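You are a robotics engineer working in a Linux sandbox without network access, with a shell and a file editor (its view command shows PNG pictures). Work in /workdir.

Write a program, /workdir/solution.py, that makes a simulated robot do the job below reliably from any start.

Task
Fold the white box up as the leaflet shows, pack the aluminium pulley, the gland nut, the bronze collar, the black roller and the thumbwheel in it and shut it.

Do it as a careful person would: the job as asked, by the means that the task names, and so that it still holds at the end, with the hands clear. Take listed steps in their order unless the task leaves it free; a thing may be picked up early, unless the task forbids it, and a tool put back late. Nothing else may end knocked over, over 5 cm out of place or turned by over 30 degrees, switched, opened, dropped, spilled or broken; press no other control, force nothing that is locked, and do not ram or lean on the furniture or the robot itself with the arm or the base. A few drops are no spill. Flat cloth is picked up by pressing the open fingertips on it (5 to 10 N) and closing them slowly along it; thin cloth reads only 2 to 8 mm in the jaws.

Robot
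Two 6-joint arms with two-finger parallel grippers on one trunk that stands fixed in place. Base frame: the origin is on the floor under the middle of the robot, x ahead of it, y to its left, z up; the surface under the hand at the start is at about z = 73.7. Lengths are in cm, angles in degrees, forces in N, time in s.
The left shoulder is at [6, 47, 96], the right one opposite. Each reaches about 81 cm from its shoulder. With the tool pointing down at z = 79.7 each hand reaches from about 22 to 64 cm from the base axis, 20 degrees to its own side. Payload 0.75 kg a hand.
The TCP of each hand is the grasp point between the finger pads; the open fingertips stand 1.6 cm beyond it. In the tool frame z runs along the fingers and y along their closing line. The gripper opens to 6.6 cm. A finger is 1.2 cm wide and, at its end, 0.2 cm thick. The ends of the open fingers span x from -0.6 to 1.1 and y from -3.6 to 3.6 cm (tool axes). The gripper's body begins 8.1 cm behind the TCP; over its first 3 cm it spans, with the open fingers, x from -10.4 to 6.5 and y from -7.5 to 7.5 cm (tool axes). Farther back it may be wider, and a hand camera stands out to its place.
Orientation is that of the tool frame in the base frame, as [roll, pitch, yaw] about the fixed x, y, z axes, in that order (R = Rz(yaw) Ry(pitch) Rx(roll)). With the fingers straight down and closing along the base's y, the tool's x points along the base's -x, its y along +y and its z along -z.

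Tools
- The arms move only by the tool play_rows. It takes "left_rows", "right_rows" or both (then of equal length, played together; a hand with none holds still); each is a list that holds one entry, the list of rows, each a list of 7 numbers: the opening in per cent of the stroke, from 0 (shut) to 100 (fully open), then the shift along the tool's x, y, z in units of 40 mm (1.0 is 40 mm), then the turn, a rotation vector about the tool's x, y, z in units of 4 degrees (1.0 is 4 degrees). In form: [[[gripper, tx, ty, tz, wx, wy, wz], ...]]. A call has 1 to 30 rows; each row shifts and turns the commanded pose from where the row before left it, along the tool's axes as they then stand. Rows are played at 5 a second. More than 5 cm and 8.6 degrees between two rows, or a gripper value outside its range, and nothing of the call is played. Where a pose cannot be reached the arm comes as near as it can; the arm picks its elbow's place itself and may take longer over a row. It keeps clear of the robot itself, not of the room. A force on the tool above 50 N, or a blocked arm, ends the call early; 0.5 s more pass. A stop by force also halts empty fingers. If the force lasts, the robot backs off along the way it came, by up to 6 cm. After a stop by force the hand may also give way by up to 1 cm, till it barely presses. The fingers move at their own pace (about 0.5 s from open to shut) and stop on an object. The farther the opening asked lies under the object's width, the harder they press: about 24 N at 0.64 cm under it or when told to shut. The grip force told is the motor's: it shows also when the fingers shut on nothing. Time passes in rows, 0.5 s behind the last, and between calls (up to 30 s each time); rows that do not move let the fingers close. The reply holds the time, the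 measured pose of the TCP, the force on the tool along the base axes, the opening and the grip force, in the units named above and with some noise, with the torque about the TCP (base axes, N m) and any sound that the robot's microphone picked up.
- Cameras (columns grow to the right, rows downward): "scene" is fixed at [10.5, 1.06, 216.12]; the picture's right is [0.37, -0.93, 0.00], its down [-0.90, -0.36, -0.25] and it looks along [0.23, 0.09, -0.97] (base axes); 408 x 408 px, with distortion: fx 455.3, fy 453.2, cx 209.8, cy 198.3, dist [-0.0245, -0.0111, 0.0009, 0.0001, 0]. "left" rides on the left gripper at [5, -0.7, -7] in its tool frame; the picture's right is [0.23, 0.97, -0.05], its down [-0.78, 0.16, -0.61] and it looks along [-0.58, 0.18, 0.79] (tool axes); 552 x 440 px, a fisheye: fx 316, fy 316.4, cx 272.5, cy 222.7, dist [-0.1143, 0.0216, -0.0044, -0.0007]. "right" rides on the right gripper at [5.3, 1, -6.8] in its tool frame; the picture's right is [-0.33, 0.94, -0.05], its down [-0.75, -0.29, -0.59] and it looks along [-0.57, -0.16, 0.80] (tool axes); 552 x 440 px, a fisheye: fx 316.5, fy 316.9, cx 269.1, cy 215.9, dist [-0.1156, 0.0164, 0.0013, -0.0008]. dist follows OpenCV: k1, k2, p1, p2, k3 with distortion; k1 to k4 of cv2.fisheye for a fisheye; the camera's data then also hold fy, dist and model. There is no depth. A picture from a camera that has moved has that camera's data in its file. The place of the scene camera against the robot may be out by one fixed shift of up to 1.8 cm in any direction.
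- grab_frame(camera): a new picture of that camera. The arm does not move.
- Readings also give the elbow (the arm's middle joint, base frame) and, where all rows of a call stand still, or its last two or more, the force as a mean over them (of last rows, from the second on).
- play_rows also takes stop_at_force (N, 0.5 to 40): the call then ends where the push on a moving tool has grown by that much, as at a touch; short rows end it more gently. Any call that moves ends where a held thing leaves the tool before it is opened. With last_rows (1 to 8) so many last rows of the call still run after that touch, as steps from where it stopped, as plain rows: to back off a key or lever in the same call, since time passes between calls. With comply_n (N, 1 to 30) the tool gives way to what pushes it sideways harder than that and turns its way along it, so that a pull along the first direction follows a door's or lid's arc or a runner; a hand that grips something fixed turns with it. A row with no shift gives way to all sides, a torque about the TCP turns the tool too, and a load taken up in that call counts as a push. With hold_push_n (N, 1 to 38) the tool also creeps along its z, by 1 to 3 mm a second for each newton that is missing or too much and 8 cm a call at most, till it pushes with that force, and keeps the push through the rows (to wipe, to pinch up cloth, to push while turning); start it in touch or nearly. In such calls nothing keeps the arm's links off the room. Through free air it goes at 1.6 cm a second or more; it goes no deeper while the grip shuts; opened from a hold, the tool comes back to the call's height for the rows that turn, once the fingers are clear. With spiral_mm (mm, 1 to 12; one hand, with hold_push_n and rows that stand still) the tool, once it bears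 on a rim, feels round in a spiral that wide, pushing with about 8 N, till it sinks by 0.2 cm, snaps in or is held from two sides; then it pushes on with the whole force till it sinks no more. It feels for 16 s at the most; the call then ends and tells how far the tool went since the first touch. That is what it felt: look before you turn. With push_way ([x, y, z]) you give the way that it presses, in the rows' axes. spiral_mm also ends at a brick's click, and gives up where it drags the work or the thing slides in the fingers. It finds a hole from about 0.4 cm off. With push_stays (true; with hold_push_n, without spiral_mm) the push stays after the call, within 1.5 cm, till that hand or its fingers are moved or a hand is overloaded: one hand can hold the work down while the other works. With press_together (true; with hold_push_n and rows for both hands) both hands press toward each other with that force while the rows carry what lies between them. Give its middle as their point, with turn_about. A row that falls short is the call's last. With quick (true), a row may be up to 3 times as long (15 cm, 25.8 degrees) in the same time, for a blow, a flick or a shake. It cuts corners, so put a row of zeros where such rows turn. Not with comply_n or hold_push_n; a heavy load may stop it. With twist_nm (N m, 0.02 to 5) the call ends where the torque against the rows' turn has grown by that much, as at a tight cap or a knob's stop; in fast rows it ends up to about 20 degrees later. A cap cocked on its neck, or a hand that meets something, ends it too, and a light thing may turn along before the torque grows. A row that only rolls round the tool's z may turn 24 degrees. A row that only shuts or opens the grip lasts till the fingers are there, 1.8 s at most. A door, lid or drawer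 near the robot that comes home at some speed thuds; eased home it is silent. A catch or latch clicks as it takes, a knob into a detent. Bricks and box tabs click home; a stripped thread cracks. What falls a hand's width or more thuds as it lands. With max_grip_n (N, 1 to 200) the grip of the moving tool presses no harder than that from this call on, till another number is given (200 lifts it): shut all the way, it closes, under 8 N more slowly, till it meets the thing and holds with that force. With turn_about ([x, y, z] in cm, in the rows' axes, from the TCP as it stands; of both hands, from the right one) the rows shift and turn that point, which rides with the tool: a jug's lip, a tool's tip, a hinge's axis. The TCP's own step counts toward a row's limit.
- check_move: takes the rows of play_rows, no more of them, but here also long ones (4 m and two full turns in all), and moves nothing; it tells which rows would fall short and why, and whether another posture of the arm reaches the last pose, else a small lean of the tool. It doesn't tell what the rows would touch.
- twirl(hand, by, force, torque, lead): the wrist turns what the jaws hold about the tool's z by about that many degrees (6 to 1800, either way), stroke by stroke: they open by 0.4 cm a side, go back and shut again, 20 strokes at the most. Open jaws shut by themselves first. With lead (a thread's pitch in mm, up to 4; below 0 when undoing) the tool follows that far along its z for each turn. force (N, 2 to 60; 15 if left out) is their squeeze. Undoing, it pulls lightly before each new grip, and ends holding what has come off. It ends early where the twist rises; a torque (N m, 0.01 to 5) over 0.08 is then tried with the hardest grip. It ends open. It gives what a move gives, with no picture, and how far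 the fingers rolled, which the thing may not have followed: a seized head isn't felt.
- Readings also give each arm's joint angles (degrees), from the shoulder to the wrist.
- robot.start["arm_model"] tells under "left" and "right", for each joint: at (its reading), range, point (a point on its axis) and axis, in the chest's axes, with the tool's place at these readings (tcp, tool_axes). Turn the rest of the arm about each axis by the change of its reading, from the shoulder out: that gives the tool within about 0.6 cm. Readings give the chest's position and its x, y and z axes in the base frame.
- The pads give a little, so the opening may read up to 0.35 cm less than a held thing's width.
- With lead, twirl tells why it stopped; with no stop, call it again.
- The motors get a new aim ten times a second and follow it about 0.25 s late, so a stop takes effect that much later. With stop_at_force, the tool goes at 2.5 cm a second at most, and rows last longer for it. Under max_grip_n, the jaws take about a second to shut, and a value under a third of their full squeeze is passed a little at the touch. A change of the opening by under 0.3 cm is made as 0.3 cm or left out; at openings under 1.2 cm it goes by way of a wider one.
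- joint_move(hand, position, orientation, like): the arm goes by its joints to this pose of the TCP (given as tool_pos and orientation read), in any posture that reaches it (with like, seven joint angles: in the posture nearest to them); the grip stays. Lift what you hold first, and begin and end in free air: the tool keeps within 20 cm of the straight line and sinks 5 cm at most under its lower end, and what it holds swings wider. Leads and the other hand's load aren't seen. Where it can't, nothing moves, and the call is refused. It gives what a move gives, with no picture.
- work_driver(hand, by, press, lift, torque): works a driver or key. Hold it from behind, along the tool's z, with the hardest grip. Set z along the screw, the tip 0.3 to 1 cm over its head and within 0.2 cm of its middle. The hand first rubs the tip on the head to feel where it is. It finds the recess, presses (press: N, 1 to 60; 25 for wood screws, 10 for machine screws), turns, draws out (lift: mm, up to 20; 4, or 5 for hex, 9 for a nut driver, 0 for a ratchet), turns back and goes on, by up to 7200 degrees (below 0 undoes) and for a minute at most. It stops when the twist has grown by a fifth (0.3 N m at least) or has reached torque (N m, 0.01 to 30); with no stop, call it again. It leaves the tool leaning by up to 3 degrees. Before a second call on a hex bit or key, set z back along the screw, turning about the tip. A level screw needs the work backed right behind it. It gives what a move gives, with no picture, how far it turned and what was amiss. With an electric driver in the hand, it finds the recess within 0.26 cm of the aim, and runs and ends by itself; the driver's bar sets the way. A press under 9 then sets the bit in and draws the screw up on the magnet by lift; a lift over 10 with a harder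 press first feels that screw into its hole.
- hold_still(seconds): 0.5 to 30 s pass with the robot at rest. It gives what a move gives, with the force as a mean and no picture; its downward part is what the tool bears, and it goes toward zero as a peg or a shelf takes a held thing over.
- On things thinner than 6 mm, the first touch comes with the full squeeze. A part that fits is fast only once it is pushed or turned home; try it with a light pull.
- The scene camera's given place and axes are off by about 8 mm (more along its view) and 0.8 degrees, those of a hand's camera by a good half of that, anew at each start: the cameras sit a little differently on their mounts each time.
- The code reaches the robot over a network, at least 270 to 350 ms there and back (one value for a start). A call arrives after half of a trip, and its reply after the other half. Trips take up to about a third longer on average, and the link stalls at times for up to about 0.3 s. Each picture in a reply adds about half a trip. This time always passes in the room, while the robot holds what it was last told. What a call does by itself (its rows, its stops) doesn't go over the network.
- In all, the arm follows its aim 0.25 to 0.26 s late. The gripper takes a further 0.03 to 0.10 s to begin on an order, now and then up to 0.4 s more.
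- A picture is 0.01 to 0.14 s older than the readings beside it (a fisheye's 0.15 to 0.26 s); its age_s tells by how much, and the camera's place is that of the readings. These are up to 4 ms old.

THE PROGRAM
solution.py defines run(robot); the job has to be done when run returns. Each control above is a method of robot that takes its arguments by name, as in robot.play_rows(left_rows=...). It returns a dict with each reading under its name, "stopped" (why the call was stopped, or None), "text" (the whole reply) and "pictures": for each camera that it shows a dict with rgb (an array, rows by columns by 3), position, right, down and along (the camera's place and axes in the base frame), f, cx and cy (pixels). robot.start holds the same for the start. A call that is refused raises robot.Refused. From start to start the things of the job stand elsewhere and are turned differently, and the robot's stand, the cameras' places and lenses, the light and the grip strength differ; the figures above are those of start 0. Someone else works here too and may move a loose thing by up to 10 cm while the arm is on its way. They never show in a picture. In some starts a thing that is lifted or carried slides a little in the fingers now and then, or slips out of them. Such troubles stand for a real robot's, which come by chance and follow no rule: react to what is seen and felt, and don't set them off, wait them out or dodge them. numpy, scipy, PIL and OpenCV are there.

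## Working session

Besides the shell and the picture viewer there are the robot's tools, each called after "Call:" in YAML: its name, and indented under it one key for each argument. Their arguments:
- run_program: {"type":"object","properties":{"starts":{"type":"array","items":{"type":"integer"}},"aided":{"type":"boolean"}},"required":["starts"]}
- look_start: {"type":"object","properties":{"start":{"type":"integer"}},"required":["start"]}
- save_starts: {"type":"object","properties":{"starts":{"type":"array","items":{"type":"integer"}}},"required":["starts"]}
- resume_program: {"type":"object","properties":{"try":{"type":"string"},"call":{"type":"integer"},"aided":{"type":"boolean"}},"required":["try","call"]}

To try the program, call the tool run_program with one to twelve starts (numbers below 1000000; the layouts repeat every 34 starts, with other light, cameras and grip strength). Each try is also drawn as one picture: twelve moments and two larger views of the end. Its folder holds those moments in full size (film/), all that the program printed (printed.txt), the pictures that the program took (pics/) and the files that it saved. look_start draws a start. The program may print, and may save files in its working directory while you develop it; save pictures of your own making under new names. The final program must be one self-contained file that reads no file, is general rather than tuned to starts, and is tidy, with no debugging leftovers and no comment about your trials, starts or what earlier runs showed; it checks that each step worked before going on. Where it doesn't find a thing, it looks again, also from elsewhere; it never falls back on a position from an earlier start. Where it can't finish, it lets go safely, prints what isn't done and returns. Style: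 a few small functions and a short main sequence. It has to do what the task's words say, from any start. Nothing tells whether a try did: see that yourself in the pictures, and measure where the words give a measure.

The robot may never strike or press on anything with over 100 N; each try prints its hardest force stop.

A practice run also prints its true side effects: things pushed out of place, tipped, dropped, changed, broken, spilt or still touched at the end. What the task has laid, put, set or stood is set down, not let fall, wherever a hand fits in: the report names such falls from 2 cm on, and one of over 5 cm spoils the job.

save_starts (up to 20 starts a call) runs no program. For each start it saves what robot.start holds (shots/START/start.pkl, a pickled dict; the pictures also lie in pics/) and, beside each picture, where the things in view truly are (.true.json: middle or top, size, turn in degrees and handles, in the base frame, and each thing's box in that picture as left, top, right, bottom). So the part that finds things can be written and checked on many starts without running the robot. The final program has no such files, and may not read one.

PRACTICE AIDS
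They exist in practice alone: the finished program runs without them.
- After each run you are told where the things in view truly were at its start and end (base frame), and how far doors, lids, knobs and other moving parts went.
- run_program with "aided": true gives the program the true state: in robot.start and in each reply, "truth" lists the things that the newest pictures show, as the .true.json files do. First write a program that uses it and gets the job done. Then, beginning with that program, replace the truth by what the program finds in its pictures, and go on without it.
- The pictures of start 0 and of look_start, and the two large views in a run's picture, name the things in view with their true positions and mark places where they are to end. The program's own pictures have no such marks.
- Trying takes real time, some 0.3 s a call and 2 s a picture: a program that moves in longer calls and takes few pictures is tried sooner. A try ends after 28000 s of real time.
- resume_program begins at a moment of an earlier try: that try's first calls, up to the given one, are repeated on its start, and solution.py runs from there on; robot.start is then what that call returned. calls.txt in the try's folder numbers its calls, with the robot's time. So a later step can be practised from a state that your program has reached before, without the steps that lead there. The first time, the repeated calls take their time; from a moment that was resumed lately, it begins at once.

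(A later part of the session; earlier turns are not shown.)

```bash
cd /workdir && cat src/5fold.py; cat dev/wrap.py dev/cheat.py dev/devlog.py; cat mk.sh sum.py seg.py show.sh last.sh
```

```text
CREASE_MOMENT = 1.5


def at_rest(angle):
    """Where a crease comes to rest after it was folded this far."""
    return max(0.0, 0.59 * (angle - 11.5))


def against_holder(job, hand, path):
    """One hand follows a path while the other pushes back; the box goes where the holding hand goes."""
    holder = job.hands.arm[OTHER[hand]]
    before = holder.pose()[0]
    job.hands.play({hand: path, holder.hand: [dict(push=holder.push * Z - to['push'] * [0.8, 0.8, 0]) for to in path]})
    job.box.middle[:2] += (holder.pose()[0] - before)[:2]


class Arc:
    """The way of one fingertip round a crease that lies on the table."""

    def __init__(self, box, hand, name, along, reach, lean, tilt=0, depth=1.1, moment=None):
        self.box, self.hand, self.reach, self.lean, self.tilt, self.depth = box, hand, reach, lean, tilt, depth
        _, crease, self.out, outline = PANELS[name]
        self.side = toward_box(box, hand) if self.out[0] else X
        self.hinge = np.array([*crease, 0]) + along * np.abs(self.side)
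        self.moment = moment or CREASE_MOMENT * np.ptp(np.array(outline) @ self.side[:2])

    def radial(self, angle):
        return self.out * cosd(angle) + Z * sind(angle)

    def at(self, angle, beyond=0.0, up=0.0, push=0 * Z):
        z = -cosd(self.tilt) * self.radial(90 - self.lean) + sind(self.tilt) * self.side
        point = self.hinge + (self.reach + beyond) * self.radial(angle) + up * Z
        return waypoint(self.box, point, z, -self.side, finger=self.out, push=push)

    def behind(self, angle, force=0.0):
        """The fingertip on the panel's outer face, pushing it round."""
        return self.at(angle, np.interp(angle, [0, 50], [-0.3 - 0.2 * self.depth, -self.depth]), push=force * self.radial(angle + 90))

    def outline(self, angle):
        return [self.at(0, 1, 10), self.at(0, 1.3)] + [self.behind(a) for a in np.linspace(0, angle, 4)[1:]]


def grips(box):
    """Ways to take hold of the box: by an upright side or, while it is flat, by two opposite edges between both hands."""
    def pinch(side, tilt):
        return {box.front_hand: [waypoint(box, [PANELS[side][1][0], -4, z], leaning(Y, tilt), -Y, grip)
                                 for z, grip in [(12, 100)] + [(3, 100)] * 3 + [(3, 0)] * 3]}

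    def squeeze(x, front, back, tilt):
        ends = Arc(box, box.front_hand, 'front wall', x, front, 12, tilt), Arc(box, box.lid_hand, 'back wall', x, back, 12, tilt)
        return {arc.hand: [arc.at(0, 1.2, 9), arc.at(0, 1.2, 0.3), arc.at(0, 1, -0.12, -3 * Z),
                           arc.at(0, 0, -0.12, -3 * Z - 6 * arc.out)] for arc in ends}
    return ([pinch(side, tilt) for tilt in (15, 33, 45) for side in ('near side', 'far side') if box.fold[side] > 70]
            or [squeeze(*edges, tilt) for edges in ((0, 10.7, 24.65), (13.4, 5.55, 5.4), (-13.4, 5.55, 5.4)) for tilt in (0, 20)])


def slide_box(job, place):
    boxes = [job.box.moved(p) for p in np.linspace(job.box.place(), place, 6)]
    way = max(zip(*map(grips, boxes)), key=lambda way: np.min([job.room(*work) for paths in way for work in paths.items()], initial=2))
    log('   grip room', np.min([job.room(*work) for paths in way for work in paths.items()], axis=0))  # dev
    for hand, path in way[0].items():
        job.hands.go(hand, path[0])
    job.hands.play(way[0])
    job.hands.play({hand: [paths[hand][-1] for paths in way] for hand in way[0]}, step=1)
    job.box = boxes[-1]
    job.hands.play({hand: path[::-1] for hand, path in way[-1].items()})


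def lift_edge(job, arc, force, top):
    """Press a pad against a flat panel's edge and carry the edge up until the crease has taken a set."""
    out, lift = arc.out, 0.8 * arc.moment / arc.reach
    against_holder(job, arc.hand, [
        arc.at(0, 0.9, 3), arc.at(0, 0.9, 0.3), arc.at(0, 0.8, -0.12, -4 * Z),
        arc.at(0, 0.3, -0.12, -4 * Z - 2 * out), arc.at(0, 0, -0.12, -4 * Z - force * out)])
    against_holder(job, arc.hand, [
        arc.at(a, 0, -0.1, lift * min(a / 10, 1) * arc.radial(a + 90) - force * arc.radial(a))
        for a in np.linspace(0, top, 10)] + [arc.at(top, 0.2), arc.at(top, 1.3), arc.at(top / 2, 1.3)])


def push_round(job, hand, pose, angles, force):
    """Follow pose(angle, force) through the angles, adding force wherever the fingertip lags."""
    arm, most = job.hands.arm[hand], 2 * force + 12
    for i, (a, b) in enumerate(zip(angles + angles[-1:] * 4, angles[1:] + angles[-1:] * 4)):
        against_holder(job, hand, [pose(t, force) for t in np.linspace(a, b, int((b - a) / 8) + 2)[1:]])
        way = pose(b, 1)['push']
        lag = (pose(b, 0)['tip'] - arm.pose()[0]) @ way
        if i >= len(angles) - 2 and lag < 0.3:
            break
        force = np.clip(force + 0.9 * lag / arm.give(way), 0, most)
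    return force


def fold_over(job, arc, angle):
    """Get under a raised edge and fold the panel over by an angle."""
    low, rest = 15 / arc.reach, at_rest(angle)
    job.hands.play({arc.hand: [arc.at(low, 1.3), arc.behind(low)]})
    angles = [*np.linspace(low, 0.85 * angle, 5), angle]
    force = push_round(job, arc.hand, arc.behind, angles, arc.moment / (arc.reach - arc.depth))
    back = rest - 60 / arc.reach
    against_holder(job, arc.hand, [arc.behind(a, force * max(0, a - rest) / (angle - rest))
                                   for a in np.linspace(angle, back, 9)] + [arc.at(back, 1.5), arc.at(back, 1.5, 4)])


def side_arc(box, name):
    return Arc(box, box.front_hand, name, along=-3, reach=5.12, lean=12, tilt=32 if name == 'far side' else 16)


def side_path(box, name):
    return side_arc(box, name).outline(162)


def raise_side(job, name, attempt):
    arc = side_arc(job.box, name)
    if job.box.fold[name] < 12:
        lift_edge(job, arc, 18 + 2.5 * attempt, 42)
    fold_over(job, arc, 162)


def on_panel(box, name, point, z, x, grip, fold):
    """A waypoint, given in the flat blank's axes, that rides on a panel."""
    p, z, x = box.at(box.folded(name, np.array(point) + np.array([0 * X, z, x]), **fold))
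    return dict(tip=p, R=frame(z - p, x - p), grip=grip, push=0 * Z)


def roll_path(at, first, top, rest, pause):
    """Shut the fingers on a panel, roll it round its crease, keep it there a while and let it go at rest."""
    path = [at(first, 0) | dict(pause=0.6)] + [at(a, 0) for a in np.linspace(first, top, 12)[1:]]
    path += [at(top, 0) | dict(pause=pause)] + [at(a, 0) for a in np.linspace(top, rest, 6)[1:]]
    return path + [at(rest, 50) | dict(pause=0.4), at(rest, 50, 6.5)]


def ear_path(box, name):
    side, (x, _), out, _ = PANELS[name]
    s, now = np.sign(x), box.fold[name]

    def at(angle, grip, up=0.0):
        return on_panel(box, name, (13.5 + up) * s * X + 11.6 * out, -s * X, s * out, grip, {name: angle, side: 88.5})
    first = max(now, 0)
    bent = first + 0.6 * (now - first)
    take = [to | dict(R=at(first, 0)['R']) for to in (at(bent, 100, 7), at(bent, 100), at((bent + first) / 2, 60))]
    return take + roll_path(at, first, 163, 86, 0)


def front_arcs(box):
    return Arc(box, box.front_hand, 'wall top', 0, 5.6, 20), Arc(box, box.front_hand, 'front wall', 0, 10.4, 35, depth=2.8)


def roll_pose(box, angle, force, grip=100):
    """The inner finger on the inner wall, which stands at an angle to the table."""
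    front = np.interp(angle, [20, 122, 140, 170, 230, 270], [0, 88, 90, 88, 88, 90])
    way = angle + np.interp(angle, [60, 120, 150, 180, 230], [-10, -10, 10, 10, 0])
    fold = {'front wall': front, 'wall top': min(0.85 * (angle - front), 90)}
    fold['inner wall'] = angle - sum(fold.values())
    spot = np.interp(angle, [120, 170, 230, 270], [-16.7, -17.5, -17.5, -18.4])
    point, lean = box.folded('inner wall', np.array([0, spot, -0.2]), **fold), np.interp(angle, [110, 200], [35, 0])
    return waypoint(box, point, leaning(Y, lean), -X, grip, finger=Y, push=force * (Y * sind(way) + Z * cosd(way)))


def latch_pose(box, grip, height, force=0.0, down=0.0):
    """The fingers on both sides of the double front wall, the inner one pushing on it."""
    return waypoint(box, [0, -7.32 - 0.033 * max(grip, 15), height], -Z, -X, grip, push=-force * Y - down * Z)


def front_path(box, _):
    top, wall = front_arcs(box)
    return top.outline(50) + wall.outline(90) + [roll_pose(box, a, 0) for a in (45, 120, 180, 270)]


def close_front(job, name, attempt):
    """Stand the front wall up, roll the inner wall over the ears and squeeze the two till the tabs are in their slots."""
    hands, box, hand = job.hands, job.box, job.box.front_hand
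    top, wall = front_arcs(box)
    if box.fold[name] < 25:
        lift_edge(job, top, 18 + 2 * attempt, 50)
        fold_over(job, wall, 90)
    first, away = roll_pose(box, 45, 0), box.axes() @ -Y
    hands.play({hand: [dict(first, tip=first['tip'] + 3.5 * away + 8 * Z), dict(first, tip=first['tip'] + 3.5 * away), first]})
    push_round(job, hand, functools.partial(roll_pose, box), [45, 120], 4)
    force = push_round(job, hand, functools.partial(roll_pose, box), [120, 150, 180, 205, 230], 6)
    against_holder(job, hand, [roll_pose(box, a, force * f, g) for a, f, g in np.linspace([230, 1, 75], [255, 0.5, 45], 6)])
    hands.play({hand: [latch_pose(box, grip, 1.4) for grip in (45, 30, 15, 0)]}, wait=4)
    for force in (8, 16, 24):
        if hands.arm[hand].width > 1.2:
            against_holder(job, hand, [latch_pose(box, 0, 1.4, force)])
    against_holder(job, hand, [latch_pose(box, 0, 1.4, 18)] + [latch_pose(box, 30, 1.4, 18)] * 4)
    against_holder(job, hand, [latch_pose(box, 30, 0.5, 18, 10)] * 3)
    against_holder(job, hand, [latch_pose(box, 30, 0.5)])
    hands.play({hand: [waypoint(box, [0, y, z], -Z, -X, 45) for y, z in ((-8, 0.8), (-8, 1.2), (-8, 7), (-12, 9))]})


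def flap_pose(box, wall, lid, flap, grip=0, back=0.0, inside=0.0):
    return on_panel(box, 'flap', [0, 30.4 + back, inside], -Y, -X, grip, {'back wall': wall, 'lid': lid, 'flap': flap})


def lid_arc(box):
    return Arc(box, box.lid_hand, 'lid', 0, 19.54, 25, depth=2.4, moment=8)


def lid_path(box, _):
    """Get under the raised edge, lift the lid, take it by the flap and pull the back wall up with it."""
    arc = lid_arc(box)
    path = [arc.at(0, 1, 10), arc.at(2, 1.3)] + [arc.behind(a) for a in np.linspace(2, 65, 9)]
    path += [flap_pose(box, 0, 65, 0, g, inside=0.031 * g) for g in (100, 80, 60, 40, 20)]
    path += [flap_pose(box, 0, 65, 0) | dict(pause=0.6)]
    up = [flap_pose(box, b, np.interp(b, [0, 70], [65, 16]), 0) for b in np.linspace(0, 86, 9)]
    path += [to | dict(push=-7 * to['R'][:, 2]) for to in up]
    path += [path[-1] | dict(pause=4)] + [flap_pose(box, b, 18, 0) for b in (70, 54)]
    return path + [flap_pose(box, 54, 18, 0, 70) | dict(pause=0.6), flap_pose(box, 54, 18, 0, 70, 6)]


def raise_lid(job, name, attempt):
    if job.box.fold['back wall'] + job.box.fold['lid'] < 6:
        lift_edge(job, lid_arc(job.box), 9 + 1.5 * attempt, 35)
    job.hands.follow(job.box.lid_hand, lid_path(job.box, name)[1:])


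def wing_path(box, name):
    out, now = PANELS[name][2], max(box.fold[name], 0)

    def at(angle, grip, up=0.0):
        return on_panel(box, name, 13 * out + (25.3 + up) * Y, -Y * cosd(27) - out * sind(27), -out, grip, {name: angle})
    wide = 100 if now < 45 else 60
    return [at(now, wide, 6), at(now, wide)] + roll_path(at, now, 158, 88, 5)


def flap_path(box, name):
    """The lid is dipped toward the end of the roll, to give the wrist room."""
    wall, lid, now, rest = box.fold['back wall'], box.fold['lid'], max(box.fold[name], 0), 73

    def at(angle, grip, back=0.0):
        return flap_pose(box, np.interp(angle, [rest, 130], [wall, 10]), np.interp(angle, [rest, 130], [lid, 8]), angle, grip, back)
    return [at(now, 100, 7), at(now, 100)] + roll_path(at, now, 130, rest, 6)


def wrench_pose(box, lid, force=0.0):
    """The lower finger on the back wall, the upper one on the lid, which is folded by an angle."""
    low = np.array([0, 8.3, 4.0])
    way, out = -Y * sind(lid) + Z * cosd(lid), Y * cosd(lid) + Z * sind(lid)
    start = np.array([0, 8.15, 5.11]) + 0.15 * out - low
    across = unit(start + way * (np.sqrt(6.6 ** 2 - (start @ out) ** 2) - start @ way))
    return waypoint(box, low + 3.3 * across, np.cross(X, across), -X, push=-force * out)


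def front_pose(box, y, z, force=0.0):
    """The leading corners of both fingertips at a place before the box."""
    return waypoint(box, [0, y - 0.49, z - 0.85], leaning(Y, 60), -Y, push=force * Y)


def tuck_pose(box, lid, flap, force=0.0):
    _, y, z = box.folded('flap', np.array([0, 30.8, -0.15]), **{'back wall': 90, 'lid': lid, 'flap': flap})
    return front_pose(box, y, z, force)


def stop_path(box, _):
    return [front_pose(box, -12, 12), front_pose(box, -11, 4.3), front_pose(box, -8.3, 4.3)]


def sweep_path(box, _):
    """In under the lid from behind, which stands it and the back wall up, and on round the lid's crease."""
    path = [waypoint(box, [0, y, z], -Y * cosd(a) - Z * sind(a), -X, g) for y, z, a, g in
            ((33, 18, 25, 0), (33, 7.5, 12, 0), (20, 8, 12, 0), (14, 8.5, 16, 0), (11, 8, 20, 40), (9.5, 7, 22, 100))]
    return path + [wrench_pose(box, 35, 3), wrench_pose(box, 90)]


def shut_lid(job, name, _):
    hands, box = job.hands, job.box
    back, front = box.lid_hand, box.front_hand
    hands.follow(back, sweep_path(box, name)[:-1])
    force = push_round(job, back, functools.partial(wrench_pose, box), [35, 50, 64], 4)
    hands.play({front: [front_pose(box, -12, 4.3), front_pose(box, -12, 9), tuck_pose(box, 64, 50)]})
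    for lid, flap, push in ((64, 75, 0), (64, 95, 3), (64, 112, 6), (71, 106, 5), (78, 99, 4), (78, 99, 4)):
        hands.play({back: [wrench_pose(box, lid, force)], front: [tuck_pose(box, lid, flap, push)]}, step=0.5)
    hands.play({back: [wrench_pose(box, 83, force + 2)]})
    hands.play({front: [front_pose(box, -11, 7)]})
    hands.play({back: [wrench_pose(box, 90, force), wrench_pose(box, 90, 10)]}, wait=20)
    hands.let_go(back)


# A step of the leaflet. The hand at the lid's end (or else the front's) goes to the start of path(box, panel) and does
# work(job, panel, attempt), or just follows the path, while the other one has followed hold(box, hand). The folds should
# come to rest as in result; the step is done when those of its panels add up to least.
Step = namedtuple('Step', 'panels at_lid hold path work result least')


def pressing(x, y):
    return functools.partial(hold_path, spot=(x, y))


FRONT = ('front wall', 'wall top', 'inner wall')
FOLDS = [
    *[Step([f'{end} side'], False, pressing(x, -2.5), side_path, raise_side,
           {f'{end} side': 90, f'{end} front ear': -40, f'{end} back ear': -40}, 80) for end, x in (('far', -5), ('near', 5))],
    *[Step([ear], 'back' in ear, pressing(0, -16 if 'back' in ear else 16), ear_path, None, {ear: 82}, 55)
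      for ear in ('near front ear', 'near back ear', 'far back ear', 'far front ear')],
    Step(FRONT, False, pressing(0, 5), front_path, close_front, dict.fromkeys(FRONT, 90), 240),
    Step(['back wall', 'lid'], True, pressing(0, -2.5), lid_path, raise_lid, {'back wall': 30, 'lid': 20}, 30),
    *[Step([wing], True, pressing(0, -2.5), wing_path, None, {wing: 90}, 78) for wing in ('far wing', 'near wing')],
    Step(['flap'], True, pressing(0, -2.5), flap_path, None, {'flap': 75}, 55),
]
SHUT = Step(['back wall', 'lid'], True, stop_path, sweep_path, shut_lid, {'back wall': 89, 'lid': 92}, 172)


def worker(step, box):
    return box.lid_hand if step.at_lid else box.front_hand


def step_paths(step, box):
    hand = worker(step, box)
    return {hand: step.path(box, step.panels[0]), OTHER[hand]: step.hold(box, OTHER[hand])[1:]}

import time, traceback
def clock(): return f"{DEV['H'].reply['time_s']:.0f}" if 'H' in DEV else '0'
def true_names(box):
    a, b = ('near', 'far') if box.way > 0 else ('far', 'near')
    return {n.replace('lid wing', 'wing').replace('lid flap', 'flap').replace('left', a).replace('right', b): k for n, k in SHORT.items()}
def mine(p, yaw=0):
    t, m = DEV['frames']; d = m[2] - np.radians(t[3])
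    return np.r_[m[:2] + turn(Z, d)[:2, :2] @ (np.array(p[:2]) - t[:2]), np.radians(yaw) + d]
def compare(job):
    b = DEV['box'] = job.box; o = 'box' + vec(b.place() * [1, 1, 57.3], 1)
    if 'frames' in DEV:
        e = b.place() - mine(TRUTH['box'], TRUTH['box'][3]); e[2] = (np.degrees(e[2]) + 180) % 360 - 180
        o += ' err' + vec(e, 1)
    return o + ' ' + ' '.join(f"{k}={b.fold[n]:.0f}" + (f"/{TRUTH[k]:.0f}" if k in TRUTH else '') for n, k in true_names(b).items()
                              if abs(b.fold[n] - TRUTH.get(k, b.fold[n])) > 7 or n in DEV.get('panels', ()) or n in ('back wall', 'lid') and b.fold[n])
def wrap(owner, name, before=None, after=None):
    f = owner[name] if isinstance(owner, dict) else getattr(owner, name)
    def g(*a, **k):
        if before: before(*a, **k)
        t = time.process_time(); r = f(*a, **k); DEV['cpu'] = f'cpu{time.process_time() - t:.1f}'
        if after: after(r, *a, **k)
        return r
    if isinstance(owner, dict): owner[name] = g
    else: setattr(owner, name, g)
def dev_picture(self, hand):
    r = self.robot.grab_frame(camera=hand); truth(r); DEV['pic'] = DEV.get('pic', 0) + 1
    DEV.setdefault('pics', []).append((hand, r['pictures'][hand]))
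    return r['pictures'][hand]
Job.picture = dev_picture
def save(kind, job, **more):
    if DEV.get('dry'): return
    state = {k: v for k, v in job.__dict__.items() if k not in ('robot', 'hands', 'camera')}
    pics = [(h, dict(p, rgb=cv2.imencode('.png', p['rgb'])[1])) for h, p in DEV.pop('pics', [])]
    with open('looks.pkl', 'ab') as f:
        pickle.dump(plain(dict(kind=kind, t=clock(), state=state, pics=pics, truth=dict(TRUTH), things={n: DEV[n] for n in PARTS if n in DEV}, frames=DEV.get('frames'), **more)), f)
def plain(o):
    if isinstance(o, dict): return {k: plain(v) for k, v in o.items()}
    if isinstance(o, (list, tuple)): return type(o)(plain(v) for v in o)
    if type(o).__name__ in ('Box', 'Leaflet', 'Area', 'Camera', 'Arm', 'View'): return {'__class__': type(o).__name__, **plain({k: v for k, v in o.__dict__.items() if not (type(o).__name__ == 'View' and np.ndim(v) > 1 and len(v) > 9)})}
    return o
def after_survey(r, job):
    if 'box' in TRUTH:
        truth(job.robot.grab_frame(camera='scene')); DEV['frames'] = TRUTH['box'], job.box.place()
    log('##', clock(), 'survey', compare(job), TRUTH.get('box'), f'z {job.box.middle[2]:.2f} rms {np.median(np.abs(DEV.get("miss", [[0]])[0])):.2f}', 'leaf', vec(job.leaflet.foot, 0), DEV['cpu'], *[part(job, n) for n in job.parts])
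    save('survey', job, camera=job.camera)
def part(job, n):
    return n.split()[-1] + vec(job.parts[n][:2], 0) + ('e' + vec(job.parts[n][:2] - mine(DEV[n]['centre'])[:2], 1) if 'frames' in DEV and n in DEV else '')
def before_look(job, *a, **k): DEV['before'] = job.box.moved(job.box.place()); DEV['quiet'] = 1
def after_look(kind):
    def f(r, job, *a, **k):
        DEV['quiet'] = DEV.get('dry'); log('##', clock(), kind, f"p{DEV.get('pic')}", compare(job), DEV['cpu'], DEV.pop('note', '')); save(kind, job, before=DEV['before'], args=a)
    return f
def after_part(r, job, n, *a):
    log('##', clock(), 'part', part(job, n) if n in job.parts else n, DEV['cpu'], DEV.pop('note', '')); save('part', job, name=n)
def before_step(job, step, *a, **k): DEV['panels'] = step.panels; log('###', clock(), 'STEP', step.panels[0])
G = globals()
wrap(Job, 'survey', lambda job: DEV.update(quiet=1), after_survey)
wrap(Job, 'look', before_look, after_look('look'))
wrap(Job, 'glance', before_look, after_look('glance'))
wrap(Job, 'find_part', None, after_part)
wrap(G, 'carry_out', before_step)
wrap(G, 'slide_box', lambda job, place: log('##', clock(), 'slide', vec(place * [1, 1, 57.3], 1), f"room {DEV['room'].min():.1f}"))
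wrap(G, 'move_part', lambda job, hand, name, path: log('##', clock(), 'move', name, hand, vec(path[0]['tip'], 0), vec(path[-1]['tip'], 0), f"tilt {np.degrees(np.arccos(-path[0]['R'][2, 2])):.0f}"))
real_run = run
def run(robot):
    truth(robot.start)
    try: real_run(robot)
    except Exception: log('## CRASH', traceback.format_exc()); print(traceback.format_exc()[-600:])
    log('###', clock(), 'END')
def cheat(r, job, *a): job.box.fold.update({n: TRUTH[k] * (abs(TRUTH[k]) > 1.5) for n, k in true_names(job.box).items()})
wrap(Job, 'look', None, cheat)

import pickle
np.set_printoptions(precision=2, suppress=True, linewidth=220)
SHORT = {'left side': 'Ls', 'right side': 'Rs', 'left front ear': 'Lfe', 'right front ear': 'Rfe', 'left back ear': 'Lbe', 'right back ear': 'Rbe', 'front wall': 'F', 'wall top': 'T', 'inner wall': 'I', 'back wall': 'B', 'lid': 'Lid', 'left lid wing': 'Lw', 'right lid wing': 'Rw', 'lid flap': 'Fl'}
TRUTH = {}
NCALL = [0]
def log(*a):
    with open('log.txt', 'a') as f: print(*a, file=f)
DEV = {}
PIV = {'Ls': (-10.15, 0), 'Rs': (10.15, 0), 'F': (0, -8.15), 'B': (0, 8.15)}
def truth(reply):
    P, yaws, b = [], [], None
    for t in reply.get('truth') or []:
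        n = t['name']
        if n == 'white box': b = t; P.append((0, 0, *t['centre'][:2])); yaws.append(t['yaw'])
        elif n[10:] in SHORT:
            k = SHORT[n[10:]]; TRUTH[k] = t['now']
            if k in PIV: P.append((*PIV[k], *t['pivot'][:2]))
            if k == 'Lid' and abs(TRUTH.get('B', 0)) < 2: P.append((0, 13.26, *t['pivot'][:2]))
            if k == 'Fl' and abs(TRUTH.get('B', 0)) + abs(TRUTH.get('Lid', 0)) < 2: P.append((0, 28.58, *t['pivot'][:2]))
        elif 'white' not in n: DEV[n] = t
    if b:
        P = np.array(P); u = (P[:, 0] + 1j * P[:, 1]) * np.exp(1j * np.radians(b['yaw'])); v = P[:, 2] + 1j * P[:, 3]
        d = np.angle(np.sum(np.conj(u - u.mean()) * (v - v.mean())) + 33); c = v.mean() - u.mean() * np.exp(1j * d)
        TRUTH['box'] = (round(float(c.real), 1), round(float(c.imag), 1), b['centre'][2], round(float(b['yaw'] + np.degrees(d)), 1), b['tilt'])
    return ' '.join(f'{k}={v}' if k == 'box' else f'{k}={round(v)}' for k, v in TRUTH.items() )
LAST = ['']
ORIGIN = np.zeros(3)
def vec(v, d=2): return '[' + ' '.join(f'{x:.{d}f}' for x in v) + ']'
def dev_reply(H, r):
    DEV['H'] = H
    extra = [l[:130] for l in r['text'].split('\n') if not l.startswith(('left_', 'right_', 'chest', 'time_s', 'left joints', 'right joints'))]
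    extra += [f'{k}={r[k]}' for k in r if k not in ('text','truth','stopped','pictures','time_s','arm_model') and not k.startswith(('left', 'right', 'chest'))]
    extra = [e for e in extra if e.strip() and 'stops so far' not in e]
    t = truth(r); parts = []
    for h, a in H.arm.items():
        p = a.pose()[0]
        if np.linalg.norm(p - getattr(a, 'shown', 0)) > 0.15:
            parts.append(f"{h[0]}{vec((p-DEV['box'].middle)@DEV['box'].axes() if 'box' in DEV else p,1)} e{vec(p-a.goal[0])} F{vec(a.force,0)} w{a.width:.1f}"); a.shown = p; a.shown_goal = a.goal
    if not DEV.get('quiet') or extra or r['stopped']: log(f"{r['time_s']:.0f}", *parts, ' '.join(w for w in t.replace(', ', ',').split() if w not in LAST[0].replace(', ', ',').split()), r['stopped'] or '', *extra); LAST[0] = t
    with open('rec.pkl', 'ab') as f:
        pickle.dump(dict(t=r['time_s'], truth=dict(TRUTH), **{h: dict(q=a.q, cmd=a.command, aim=a.aim, lean=a.lean.copy(), push=a.push, pose=a.pose(), goal=a.goal, F=a.force, M=r[h + '_wrist_torque'], w=a.width, gf=r[h + '_grip_force']) for h, a in H.arm.items()}), f)
#!/bin/bash
cd /workdir; cat src/[1-9]*.py dev/devlog.py dev/wrap.py "$@" > solution.py && python -c "import ast;ast.parse(open('solution.py').read())"
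import sys,glob,re,collections
for d in sorted(glob.glob(f'/workdir/runs/{sys.argv[1]}_start*'),key=lambda d:int(re.findall(r'start(\d+)',d)[0])):
    o=[]
    for l in open(d+'/log.txt'):
        w=l.split()
        if 'STEP' in l: o.append(' '+''.join(x[0] for x in w[3:])+':')
        elif 'STUCK' in l: o.append('('+re.sub(r'stopped in row \d+ |\(the readings.*?\)|; the comm.*|the force on the tool passed its limit at|the arm was |the |hand|[()]','',l[9:].strip())[:44].replace('  ',' ')+')')
        elif l.startswith('## '): o.append({'slide':'s','glance':'F','move':'m','CRASH':'CRASH'}.get(w[2] if w[1]!='CRASH' else 'CRASH',''))
    print(re.findall(r'start(\d+)',d)[0],''.join(o))
# seg.py START 'step words' ATTEMPT SKIP KEYS... : worker records of one attempt
import pickle,numpy as np,sys,glob
s=sys.argv[1]; d=sorted(glob.glob(f'/workdir/runs/*_start{s}'))[-1] if s.isdigit() else glob.glob('/workdir/runs/%s_start%s'%tuple(s.split(':')))[0]
L=[l.split() for l in open(d+'/log.txt') if l.startswith('##')]; name,nth=(sys.argv[2]+':0').split(':')[:2]
i=[i for i,w in enumerate(L) if ' '.join(w[2:])=='STEP '+name][int(nth)]; j=[j for j in range(i,len(L)) if L[j][2]=='glance'][int(sys.argv[3])]
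t0,t1=float(L[j][1]),float(L[j+1][1]); keys=sys.argv[5:]
f=open(d+'/rec.pkl','rb'); R=[]
while True:
    try: R.append(pickle.load(f))
    except EOFError: break
v=lambda a,n=1:'['+' '.join(f'{x:.{n}f}'.replace('-0.0','0').replace('0.','.') if abs(x)<1 and n else f'{x:.{n}f}' for x in a)+']'
R=[r for r in R if t0-1<r['t']<t1]; h=max(('left','right'),key=lambda h:R[1][h]['push'][2] if name!='back wall' or nth=='0' else -R[1][h]['w']); print('--',s,h,t0)
a,b=(sys.argv[4]+':').split(':')[:2]
for r in [r for r in R if r[h]['pose'][0][2]<99][int(a):int(b) if b else None]:
    b=r['truth'].get('box',(0,0,0,0)); c,s=np.cos(np.radians(b[3])),np.sin(np.radians(b[3])); A=np.array([[c,-s,0],[s,c,0],[0,0,1]])
    m=np.array([float(x) for x in ' '.join(L[j]).split('box[')[1].split(']')[0].split()[:2]]+[float(L[0][L[0].index('z')+1])])
    print(v((r[h]['pose'][0]-m)@A)+'e'+v((r[h]['pose'][0]-r[h]['goal'][0])@A)+('p'+v(r[h]['push']@A,0) if np.any(r[h]['push']) else '')+(f"w{r[h]['w']:.1f}" if r[h]['w']<6.4 else ''),*[f"{r['truth'].get(k,0):.0f}" if k!='box' else v(b[:2]+b[3:]) for k in keys])
#!/bin/bash
# show.sh START FROM_PATTERN
sed -n "/${2:-.}/,\$p" $(/workdir/last.sh $1)/log.txt | grep -v ' 2[67]\.[0-9]\] e' | cut -c1-190
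#!/bin/bash
# newest run folder of a start
ls -d /workdir/runs/*_start$1 | tail -1
```

```bash
cd /workdir && python sum.py 043; grep -h -i 'click\|sound\|heard' runs/043_start*/log.txt | cut -c1-260; for s in 2 15; do python seg.py $s 'front wall' 0 0 F T I Lfe Rfe Ls Rs; done
```

```text
0  fs:sF ns:sF nfe:F nbe:F fbe:msF ffe:sF fw:FFFFF
2  fs:msF ns:mmsF nfe:F nbe:F fbe:sF ffe:sF fw:F bw:sF(left : 56 N )F(left holds nothing)F(left : 65 N )F(left : 61 N )F(left : 67 N )
3  fs:mmsssF ns:sFF nfe:F nbe:F fbe:sF ffe:sF fw:F bw:ss(right cannot reach [27.3 18.6 82.2])ss(right cannot reach [27.2 24.5 86.7])s(box has moved)smsss(box has moved)ssss(box has moved)
4  fs:msFF ns:sF nfe:F nbe:F fbe:sF ffe:sF fw:FFFFmF
5  fs:msF ns:msF nfe:F nbe:F fbe:sF ffe:sF fw:FFFFF
6  fs:mmmmsF ns:sF nfe:F nbe:F fbe:sF ffe:sF fw:FFFFF
8  fs:mms(left : 50 N )ss(right : 50 N )s(right : 50 N )F(right : blocked on something outside)F(right : blocked on something outside)
11  fs:msF ns:sF nfe:F nbe:F fbe:msF ffe:sF fw:mFFFFF
12  fs:ss(right : 50 N )s(right : 50 N )s(right : 50 N )s(right : 50 N )s(right : 50 N )
15  fs:F ns:sF nfe:F nbe:F fbe:sF ffe:sF fw:F bw:sF(left holds nothing)sF(left holds nothing)F(left holds nothing)sF(left holds nothing)sF(left holds nothing)
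16  fs:mmmssF ns:sFmsF nfe:F nbe:sF fbe:sF ffe:sF fw:F bw:sF(left holds nothing)F(left holds nothing)sF(left holds nothing)F(left : 61 N )F(left : 58 N )
27  fs:mms(right : 55 N )s(right : 51 N )ms(right : 50 N )s(right : 61 N )s(right : 61 N )
588 r[0.3 -8.5 0.7] e[0.37 -0.16 0.15] F[-7 12 11] w2.3 I=100 T=81  heard: click, click heard=click, click
811 r[0.4 -8.6 0.4] e[0.46 -0.22 -0.06] F[-8 9 9] w2.1 I=99 T=81  heard: click, click heard=click, click
665 r[0.1 -8.6 0.5] e[0.19 -0.24 0.02] F[-7 14 11] w2.3 T=81 I=100  heard: click, click heard=click, click
-- 2 right 619.0
[.4 -16.6 11.8]e[.5 .2 .7] 0 -0 0 85 85 87 88
[-.2 -15.5 1.0]e[-.1 .2 0]p[0 18 -4] 0 -0 0 85 85 87 88
[-.1 -16.5 4.2]e[0 -.1 .1] 0 4 15 85 85 87 88
[0 -15.1 2.2]e[.0 0 .0] 0 4 15 85 85 87 88
[.3 -13.8 5.4]e[.3 .0 .4]p[0 1 4] 10 12 24 85 85 87 88
[.3 -12.4 7.0]e[.3 -.6 .0]p[0 0 1] 18 16 32 85 85 87 88
[.3 -9.8 8.7]e[.3 -.2 .4]p[0 2 1] 33 22 42 85 85 87 88
[.3 -7.4 9.4]e[.3 0 .1]p[0 2 1] 60 17 32 86 87 87 88
[.2 -5.6 9.7]e[.2 -.1 .2]p[0 2 0] 74 15 29 88 88 87 88
[.0 -14.6 13.8]e[.1 .0 .1] 36 8 19 88 85 86 88
[-.1 -18.3 2.3]e[.0 .0 .1] 36 8 19 88 85 86 88
[-.3 -9.5 6.7]e[-.3 .5 .2]p[0 4 -1] 88 12 24 89 89 86 87
[-.2 -8.2 6.1]e[-.2 0 -.1]p[0 2 -6] 90 22 40 91 90 86 87
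[-.1 -7.6 5.0]e[-.1 -.1 0]p[-0 -1 -5] 91 49 43 93 91 86 87
[0 -7.7 3.9]e[.0 .0 .1]p[-0 -2 -4] 91 73 43 94 93 86 88
[.0 -8.7 2.6]e[.0 -.1 .1]p[-0 -4 -3] 88 89 54 90 90 86 89
[.3 -7.6 1.7]e[.2 .3 .5]p[-0 -2 -1]w3.0 89 96 63 90 90 86 90
[.1 -7.7 1.8]e[.1 .3 .4]w1.5 89 78 90 90 90 86 90
[.2 -8.0 1.8]e[.2 .0 .4]p[-0 -8 0]w0.8 90 70 110 90 90 86 90
[.3 -8.8 1.6]e[.3 -.3 .2]p[-0 -18 0]w2.3 90 71 109 90 90 86 90
[.1 -8.8 .5]e[.1 -.3 .0]p[-0 -18 -10]w2.3 90 81 100 90 90 86 90
[.1 -8.6 .5]e[.1 -.1 0]w2.0 90 81 99 90 90 86 90
[.1 -12.2 9.2]e[.1 -.1 .2]w2.9 90 81 98 90 90 90 90
-- 15 right 541.0
[.5 -16.4 11.9]e[.4 .3 .8] 0 -0 0 86 84 90 87
[.0 -15.7 1.1]e[.0 .1 .1]p[-0 18 -4] 0 -0 0 86 84 90 87
[.0 -16.5 4.1]e[.0 .1 .1] -0 6 10 86 84 90 87
[.0 -15.2 2.3]e[.0 -.1 .1] 0 6 10 86 84 90 87
[.2 -14.0 5.2]e[.2 -.2 .3]p[-0 1 4] 10 14 18 86 84 90 87
[.3 -12.5 7.0]e[.3 -.6 .1]p[-0 2 2] 18 21 26 86 84 90 87
[.3 -9.8 8.9]e[.4 -.1 .6]p[-0 4 2] 36 28 31 86 84 90 87
[.1 -7.3 9.6]e[.2 .2 .3]p[-0 3 1] 63 22 22 87 86 88 87
[.2 -5.7 9.7]e[.3 .0 .2]p[-0 3 0] 76 20 21 88 88 88 87
[-.1 -14.6 13.7]e[0 .1 .1] 37 11 14 86 88 88 87
[-.1 -18.5 2.3]e[0 -.1 .1] 37 11 14 86 84 88 87
[-.1 -9.7 6.7]e[0 .3 .2]p[-0 4 -1] 89 16 17 90 89 88 87
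[-.1 -8.4 6.2]e[0 -.1 .0]p[0 2 -6] 90 31 30 90 91 88 87
[-.1 -7.9 5.0]e[0 -.2 0]p[-0 -1 -6] 90 61 30 90 93 88 87
[0 -8.1 3.7]e[.0 -.2 -.1]p[-0 -3 -5] 90 90 29 90 94 89 87
[.1 -8.7 2.8]e[.1 .2 .3]p[-0 -3 -3] 90 98 37 90 92 90 87
[.1 -8.7 2.7]e[.1 .1 .2]p[-0 -4 -4] 90 98 39 90 92 90 87
[.3 -7.8 1.7]e[.3 .3 .5]p[0 -3 -1]w3.1 89 98 61 90 90 90 87
[.1 -8.0 1.7]e[.1 .1 .3]w0.8 90 70 110 90 90 90 87
[.4 -8.9 1.6]e[.3 -.2 .2]p[0 -18 0]w2.4 90 78 102 90 90 90 87
[.6 -8.8 .6]e[.3 -.2 .2]p[0 -18 -10]w2.3 90 81 100 90 90 90 87
[.6 -8.5 .6]e[.4 .1 .1]w2.0 90 81 98 90 90 90 87
[.5 -12.3 9.0]e[.2 0 .0]w3.0 90 81 98 90 90 90 90
```

```bash
cd /workdir && for s in 0 4 5 3; do python seg.py $s 'front wall' 0 0 F T I Lfe Rfe; done
```

```text
-- 0 right 579.0
[0 -16.5 11.0]e[.1 .3 -.2] 0 0 0 85 84
[-.2 -15.7 1.1]e[-.3 .0 .1]p[-0 18 -4] 0 -0 0 85 84
[.1 -16.3 4.0]e[.1 .1 0] 0 4 12 85 84
[.0 -15.2 2.1]e[0 -.1 .0] 0 4 12 85 84
[.2 -13.8 5.1]e[.2 .0 .2]p[-0 1 4] 11 11 21 85 84
[.3 -12.1 6.9]e[.3 -.3 -.1]p[-0 2 2] 23 14 26 85 84
[.3 -9.6 8.6]e[.3 .0 .3]p[0 4 2] 48 14 25 85 85
[.2 -7.3 9.6]e[.2 .0 .3]p[0 3 1] 67 12 22 87 87
[0 -5.5 9.7]e[0 .1 .2]p[0 3 0] 82 11 20 88 89
[0 -14.5 13.6]e[0 .1 .0] 39 6 14 86 89
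[.1 -18.4 2.3]e[.1 0 .0] 39 6 14 86 84
[-.1 -9.8 6.7]e[0 .1 .2]p[0 4 -1] 90 9 18 90 90
[0 -8.5 6.0]e[.0 -.3 -.3]p[0 2 -6] 91 31 32 92 93
[.2 -7.7 5.1]e[.2 -.2 .0]p[0 -1 -4] 91 58 32 95 94
[.3 -7.8 4.1]e[.3 .0 .3]p[0 -2 -3] 91 71 43 95 95
[.3 -8.6 2.7]e[.3 .0 .2]p[0 -4 -3] 88 96 42 90 90
[.3 -7.6 1.7]e[.3 .4 .5]p[0 -3 -1]w3.0 89 97 60 90 90
[.1 -7.6 1.7]e[.0 .4 .3]w2.0 89 94 66 90 90
[.1 -7.6 1.7]e[.0 .3 .3]p[0 -8 0]w2.0 89 94 67 90 90
[.1 -7.6 1.7]e[.1 .4 .3]p[0 -16 0]w2.0 89 93 68 90 90
[.1 -7.7 1.7]e[.1 .3 .3]p[0 -24 0]w1.9 89 87 77 90 90
[.4 -8.3 1.7]e[.2 .1 .3]p[0 -18 0]w2.3 89 82 85 90 90
[.5 -8.2 1.0]e[.3 .2 .5]p[0 -18 -10]w2.3 89 81 85 90 90
[.5 -8.0 .9]e[.3 .3 .4]w2.0 89 81 86 90 90
[.3 -12.0 9.0]e[.1 .0 .0]w2.9 51 54 49 86 87
-- 4 right 630.0
[.4 -16.4 11.9]e[.4 .3 .7] 0 0 0 85 85
[-.3 -15.6 .9]e[-.2 .1 -.1]p[0 18 -4] -0 0 0 85 85
[.1 -16.6 3.9]e[.2 0 -.1] 0 7 11 85 85
[-.1 -15.1 2.1]e[0 .1 -.1] 0 7 11 85 85
[.2 -13.9 5.2]e[.3 .0 .2]p[0 1 4] 9 15 19 85 85
[.3 -12.4 7.0]e[.3 -.5 .1]p[0 1 2] 18 21 26 85 85
[.3 -9.9 8.8]e[.4 -.1 .4]p[0 3 2] 36 25 30 85 85
[-.1 -7.3 9.4]e[0 .1 .1]p[0 3 1] 63 19 22 86 87
[.1 -5.7 9.6]e[.1 .0 .1]p[0 2 0] 76 18 20 88 88
[0 -14.6 13.7]e[.1 .1 .0] 36 10 13 88 86
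[-.2 -18.5 2.3]e[-.1 -.1 .1] 36 10 13 88 86
[-.2 -9.7 6.6]e[-.1 .4 .1]p[0 4 -1] 88 14 17 89 89
[-.2 -8.4 6.1]e[-.1 -.1 -.1]p[0 2 -6] 91 29 30 91 90
[-.2 -7.8 5.0]e[-.1 -.2 .0]p[-0 -1 -5] 90 59 31 94 90
[-.1 -7.9 3.8]e[0 0 .0]p[-0 -2 -4] 90 86 31 94 90
[.0 -8.6 2.7]e[.1 .2 .2]p[-0 -3 -3] 89 98 41 90 90
[.2 -7.5 1.7]e[.2 .5 .5]p[-0 -2 -1]w3.0 89 98 62 90 90
[.0 -7.3 1.9]e[.0 .8 .5]w1.9 89 94 66 90 90
[0 -7.3 1.9]e[.0 .8 .5]p[-0 -8 0]w1.9 89 93 68 90 90
[.0 -7.3 1.9]e[.0 .8 .5]p[-0 -16 0]w1.9 89 93 68 90 90
[.0 -7.4 1.9]e[.0 .7 .5]p[-0 -24 0]w1.9 89 91 71 90 90
[.2 -8.0 2.0]e[.2 .6 .6]p[-0 -18 0]w2.2 89 88 75 90 90
[.3 -7.8 1.5]e[.3 .7 1.0]p[0 -18 -10]w2.2 89 87 76 90 90
[.4 -7.7 1.2]e[.4 .8 .7]w2.1 89 87 77 90 90
[.4 -12.2 9.1]e[.4 .0 .1]w3.0 50 54 44 90 87
-- 5 right 604.0
[.2 -16.6 11.0]e[.1 .2 -.2] 0 0 0 85 85
[-.2 -15.7 .9]e[-.3 .1 -.1]p[-0 18 -4] -0 0 -0 85 85
[.2 -16.4 4.1]e[.1 .1 .1] 0 0 19 85 85
[.1 -15.2 2.1]e[0 -.1 0] 0 0 19 85 85
[.3 -13.8 5.2]e[.2 .1 .2]p[-0 1 4] 10 7 30 85 85
[.3 -12.3 6.9]e[.2 -.4 0]p[-0 1 2] 18 12 40 85 85
[.3 -9.6 8.8]e[.2 .1 .5]p[-0 3 2] 37 15 48 85 85
[.4 -7.5 9.6]e[.3 -.1 .3]p[-0 2 0] 59 12 39 85 86
[.4 -5.6 9.8]e[.3 .0 .3]p[-0 2 0] 75 10 36 87 88
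[.3 -14.7 13.6]e[.2 .0 0] 36 4 23 85 88
[.2 -18.3 2.4]e[.0 .1 .1] 36 4 23 85 85
[.0 -9.7 6.7]e[-.1 .4 .2]p[-0 4 -1] 88 7 29 89 89
[0 -8.5 6.1]e[-.1 -.2 -.1]p[-0 2 -6] 90 16 46 91 90
[.0 -7.9 4.9]e[-.1 -.3 -.1]p[0 -1 -6] 91 36 57 92 91
[.1 -7.9 3.9]e[0 -.1 .1]p[0 -2 -4] 91 53 62 94 92
[.2 -8.8 2.6]e[.1 0 .1]p[0 -4 -3] 88 56 86 89 89
[.4 -7.8 1.5]e[.3 .2 .4]p[0 -2 -1]w3.1 89 55 105 90 90
[.1 -8.0 1.5]e[0 .0 .1]w0.8 90 58 121 90 90
[.4 -8.8 1.3]e[.2 -.2 -.1]p[0 -18 0]w2.3 91 59 121 90 90
[.5 -8.7 .5]e[.3 -.2 .0]p[0 -18 -10]w2.2 90 60 120 90 90
[.5 -8.3 .4]e[.3 .2 -.1]w2.0 90 55 121 90 90
[.3 -12.2 9.0]e[.1 .0 .0]w3.0 52 34 71 90 86
-- 3 right 676.0
[.2 -16.5 11.5]e[.3 .2 .4] 0 -0 0 85 84
[.1 -16.4 1.2]e[.2 -.7 .2]p[0 18 -4] 0 -0 0 85 84
[.0 -16.7 4.1]e[.0 -.1 .1] -0 2 15 85 84
[-.1 -15.1 2.0]e[.0 0 -.1] -0 2 15 85 84
[.2 -14.0 5.1]e[.3 -.1 .1]p[0 1 4] 9 9 25 85 84
[.2 -12.3 7.2]e[.3 -.5 .3]p[0 2 3] 20 14 33 85 84
[.3 -9.9 8.8]e[.3 -.2 .5]p[0 3 2] 34 18 44 85 84
[.3 -7.3 9.9]e[.3 .1 .7]p[0 3 1] 54 18 45 85 85
[.3 -5.7 10.1]e[.3 -.1 .6]p[0 2 0] 66 18 46 86 87
[.3 -14.6 13.8]e[.3 .1 .2] 30 7 23 86 87
[0 -18.3 2.2]e[.0 .1 -.1] 30 7 23 86 84
[-.1 -9.6 6.4]e[-.1 .4 -.1]p[0 4 -1] 90 10 27 90 90
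[-.1 -8.7 6.0]e[0 -.4 -.2]p[0 2 -6] 91 21 45 93 93
[0 -8.1 4.9]e[.1 -.6 -.1]p[-0 -1 -5] 91 52 47 96 97
[.3 -8.1 4.0]e[.3 -.3 .2]p[-0 -2 -3] 91 60 61 94 94
[.3 -8.6 3.0]e[.3 .1 .5]p[-0 -3 -2] 91 60 80 93 93
[.3 -8.9 2.7]e[.4 -.2 .2]p[-0 -4 -3] 91 61 85 93 93
[.3 -7.9 1.6]e[.4 .1 .4]p[-0 -3 -1]w3.0 89 64 101 90 90
[.2 -8.0 1.4]e[.2 .1 0]w0.8 90 68 112 90 90
[.2 -8.7 1.3]e[.2 -.2 -.1]p[0 -18 0]w2.2 90 66 114 90 90
[.2 -8.7 1.2]e[.2 -.1 .7]p[0 -18 -10]w2.1 90 69 111 90 90
[.2 -8.4 .7]e[.2 .1 .2]w1.9 90 70 109 90 90
[.3 -12.3 9.0]e[.3 -.1 0]w3.0 90 70 109 90 90
```

```bash
cd /workdir && for s in 2 15 16; do for a in 0 1; do python seg.py $s 'back wall' $a 0 B Lid Fl box; done; done; cat dev_ok040/lid.py | sed -n 1,87p
```

```text
-- 2 left 728.0
[.3 30.5 11.5]e[.1 -.3 .1] -0 0 0 [32.4 .7 10.6 .0]
[.3 30.7 1.4]e[.0 .9 .2]p[-0 -9 -4] -0 -0 0 [32.4 .9 10.7 .0]
[-.6 33.6 11.3]e[.2 -.3 .0] -0 -0 0 [32.4 .9 10.7 .0]
-- 2 left 765.0
[.2 30.6 11.5]e[.2 -.3 .1] -0 -0 0 [32.4 .9 10.7 .0]
[.0 30.6 1.4]e[.0 .8 .1]p[0 -10 -4] -0 -0 0 [32.4 1.0 10.5 .0]
[.1 30.2 7.7]e[.1 -.1 .1] -0 -0 3 [32.3 1.1 10.5 .0]
[0 20.8 15.6]e[-.1 0 .0]w0.0 -0 -0 3 [32.3 1.1 10.6 .0]
[0 20.8 15.6]e[0 0 .0]w0.0 -0 -0 3 [32.3 1.1 10.6 .0]
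[.1 20.8 15.6]e[.1 0 .1] -0 -0 3 [32.3 1.1 10.6 .0]
[-1.1 24.5 24.1]e[-.1 -.1 -.4] -0 -0 3 [32.3 1.1 10.6 .0]
-- 15 left 652.0
[.2 30.6 11.4]e[.1 -.2 .0] -0 0 0 [33.9 .7 11.3 .0]
[-.1 29.8 1.2]e[-.1 0 -.1]p[-0 -9 -4] -0 -0 -0 [33.9 .8 11.3 .0]
[.2 30.2 7.7]e[.1 0 .1] -0 -0 9 [33.6 1.1 11.5 .0]
[.1 20.9 15.6]e[.1 -.1 .0]w0.0 -0 -0 9 [33.7 1.0 11.7 .0]
[.1 20.9 15.6]e[.1 -.1 .0]w0.0 -0 -0 9 [33.7 1.0 11.7 .0]
[.0 21.0 15.5]e[.0 .0 0] -0 -0 9 [33.7 1.1 11.7 .0]
[-1.0 24.7 24.0]e[-.1 -.1 -.5] -0 -0 9 [33.7 1.1 11.7 .0]
-- 15 left 732.0
[.0 30.6 11.4]e[.2 -.2 0] 0 -0 11 [32.7 .4 8.3 .0]
[.1 30.6 1.4]e[.1 .8 .1]p[0 -10 -4] 0 -0 11 [32.3 .9 8.6 .0]
[0 30.7 7.7]e[.0 .0 .0] 0 -0 11 [32.2 .9 9.1 .0]
[-.2 21.0 15.6]e[.1 0 .1]w0.0 0 -0 11 [32.5 .7 8.8 .0]
[-.2 21.0 15.6]e[.1 0 .1]w0.0 0 -0 11 [32.5 .7 8.8 .0]
[-.3 21.2 15.6]e[.0 .1 .1] 0 -0 11 [32.5 .7 8.8 .0]
[-1.5 24.7 24.1]e[-.2 -.1 -.4] 0 -0 11 [32.5 .7 8.8 .0]
-- 16 left 873.0
[-.3 30.6 11.4]e[.1 -.2 .0] -0 0 0 [33.4 .4 10.6 .0]
[-.5 30.6 1.3]e[.0 .8 .0]p[0 -9 -4] -0 -0 0 [33.3 .7 10.4 .0]
[-.6 30.4 7.7]e[-.1 .1 .0] -0 -0 1 [33.3 .7 10.5 .0]
[-.3 20.8 15.6]e[.0 0 .1]w0.0 -0 -0 1 [33.3 .7 10.6 .0]
[-.3 20.8 15.6]e[.0 0 .1]w0.0 -0 -0 1 [33.3 .7 10.6 .0]
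[-.3 20.8 15.6]e[.1 .0 .1] -0 -0 1 [33.3 .7 10.6 .0]
[-1.6 24.5 24.2]e[-.1 -.1 -.4] -0 -0 1 [33.3 .7 10.6 .0]
-- 16 left 924.0
[-.2 30.6 11.4]e[.2 -.2 .0] 0 -0 1 [32.5 -.4 9.9 .0]
[-.2 30.6 1.4]e[.1 .8 .1]p[0 -10 -4] 0 -0 1 [32.4 -.1 10.0 .0]
[-.3 30.5 7.7]e[0 .1 .1] 0 -0 3 [32.3 -.1 10.2 .0]
[-.2 20.9 15.7]e[.0 0 .1]w0.0 0 -0 3 [32.3 -.1 10.3 .0]
[-.2 20.9 15.7]e[.0 0 .1]w0.0 0 -0 3 [32.3 -.1 10.3 .0]
[-.3 20.9 15.7]e[.0 0 .1] 0 -0 3 [32.3 -.1 10.3 .0]
[-1.5 24.6 24.2]e[-.2 -.1 -.4] 0 -0 3 [32.3 -.1 10.3 .0]


def on_panel(box, name, point, z, x, grip, **fold):
    """A waypoint given in the flat blank's axes that rides on a panel."""
    p, z, x = box.at(box.folded(name, np.array(point) + np.array([0 * X, z, x]), **fold))
    return dict(tip=p, R=frame(z - p, x - p), grip=grip, push=0 * Z)


def tray_hold(box, force=30):
    return [to | dict(grip=100) for to in hold_path(box, box.front_hand, (0, -2.5), force, tilt=20)]


def carry(job, path):
    """Slide the held tray to where the lid hand has room for path(box), and go to the path's start."""
    hands, box = job.hands, job.box
    place, room = best_place(job, box, lambda b: {b.lid_hand: path(b), b.front_hand: tray_hold(b)[-1:]})
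    log('   place', vec(place * [1, 1, 57.3], 1), f'room {room:.1f}')
    if np.any(place != box.place()):
        hands.play({box.front_hand: [tray_hold(box.put(p), 8)[-1] for p in np.linspace(box.place(), place, 6)]
                    + tray_hold(box)[-1:]}, step=1)
        job.see()
    hands.go(box.lid_hand, path(box)[0])


def flap_pose(box, wall, lid, flap, grip=0, back=0.0, inside=0.0):
    return on_panel(box, 'flap', [0, 30.4 + back, inside], -Y, -X, grip, **{'back wall': wall, 'lid': lid, 'flap': flap})


def slowly(job, hand, p, n=3):
    for i in range(0, len(p), n):
        job.hands.play({hand: p[i:i + n]}, step=1.5)


def lid_arc(box):
    arc = Arc(box, box.lid_hand, 'lid', 0, 19.54, 25, depth=2.4)
    arc.moment = 8
    return arc


def lid_path(box):
    """Get under the raised edge, lift the lid, take it by the flap and pull the back wall up with it."""
    arc = lid_arc(box)
    path = [arc.at(2, 1.3)] + [arc.behind(a) for a in np.linspace(2, 65, 9)]
    path += [flap_pose(box, 0, 65, 0, g, inside=0.031 * g) for g in (100, 80, 60, 40, 20, 0, 0, 0)]
    up = [flap_pose(box, b, np.interp(b, [0, 70], [65, 16]), 0) for b in np.linspace(0, 86, 9)]
    path += [dict(to, push=-7 * to['R'][:, 2]) for to in up]
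    return path + [flap_pose(box, b, 18, 0) for b in (70, 54)] + [flap_pose(box, 54, 18, 0, 70, back) for back in (0, 0, 0, 6)]


def raise_lid(job):
    box, hand = job.box, job.box.lid_hand
    log('== lid')
    carry(job, lambda b: [lid_arc(b).at(0, 1, 10)] + lid_path(b))
    lift_edge(job, lid_arc(box), 9, 35)
    slowly(job, hand, lid_path(box), 4)
    job.hands.park(hand)
    job.see()


def wing_path(box, name):
    """Take a wing by its faces, roll it round its crease, hold it there and let it go at rest."""
    out = PANELS[name][2]

    def at(angle, grip, up=0.0):
        return on_panel(box, name, 13 * out + (25.3 + up) * Y, -Y * cosd(27) - out * sind(27), -out, grip, **{name: angle})
    roll = [at(a, 0) for a in (0, 0, 0, *np.linspace(0, 157, 12), *[157] * 22, *np.linspace(157, 88, 6))]
    return [at(0, 100, 6), at(0, 100)] + roll + [at(88, 60)] * 3 + [at(88, 60, 6)]


def lid_step(job, path):
    hand = job.box.lid_hand
    carry(job, path)
    slowly(job, hand, path(job.box))
    job.hands.park(hand)
    job.see()


def flap_path(box):
    """Take the flap by its faces and roll it round its crease, dipping the lid to give the wrist room."""
    wall, lid, rest = box.fold['back wall'], box.fold['lid'], 73

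    def at(angle, grip, back=0.0):
        return flap_pose(box, np.interp(angle, [rest, 130], [wall, 10]), np.interp(angle, [rest, 130], [lid, 8]), angle, grip, back)
    roll = [at(a, 0) for a in (0, 0, 0, *np.linspace(0, 130, 12), *[130] * 22, *np.linspace(130, rest, 7))]
    return [at(0, 100, 7), at(0, 100)] + roll + [at(rest, 45)] * 3 + [at(rest, 45, 7)]
```

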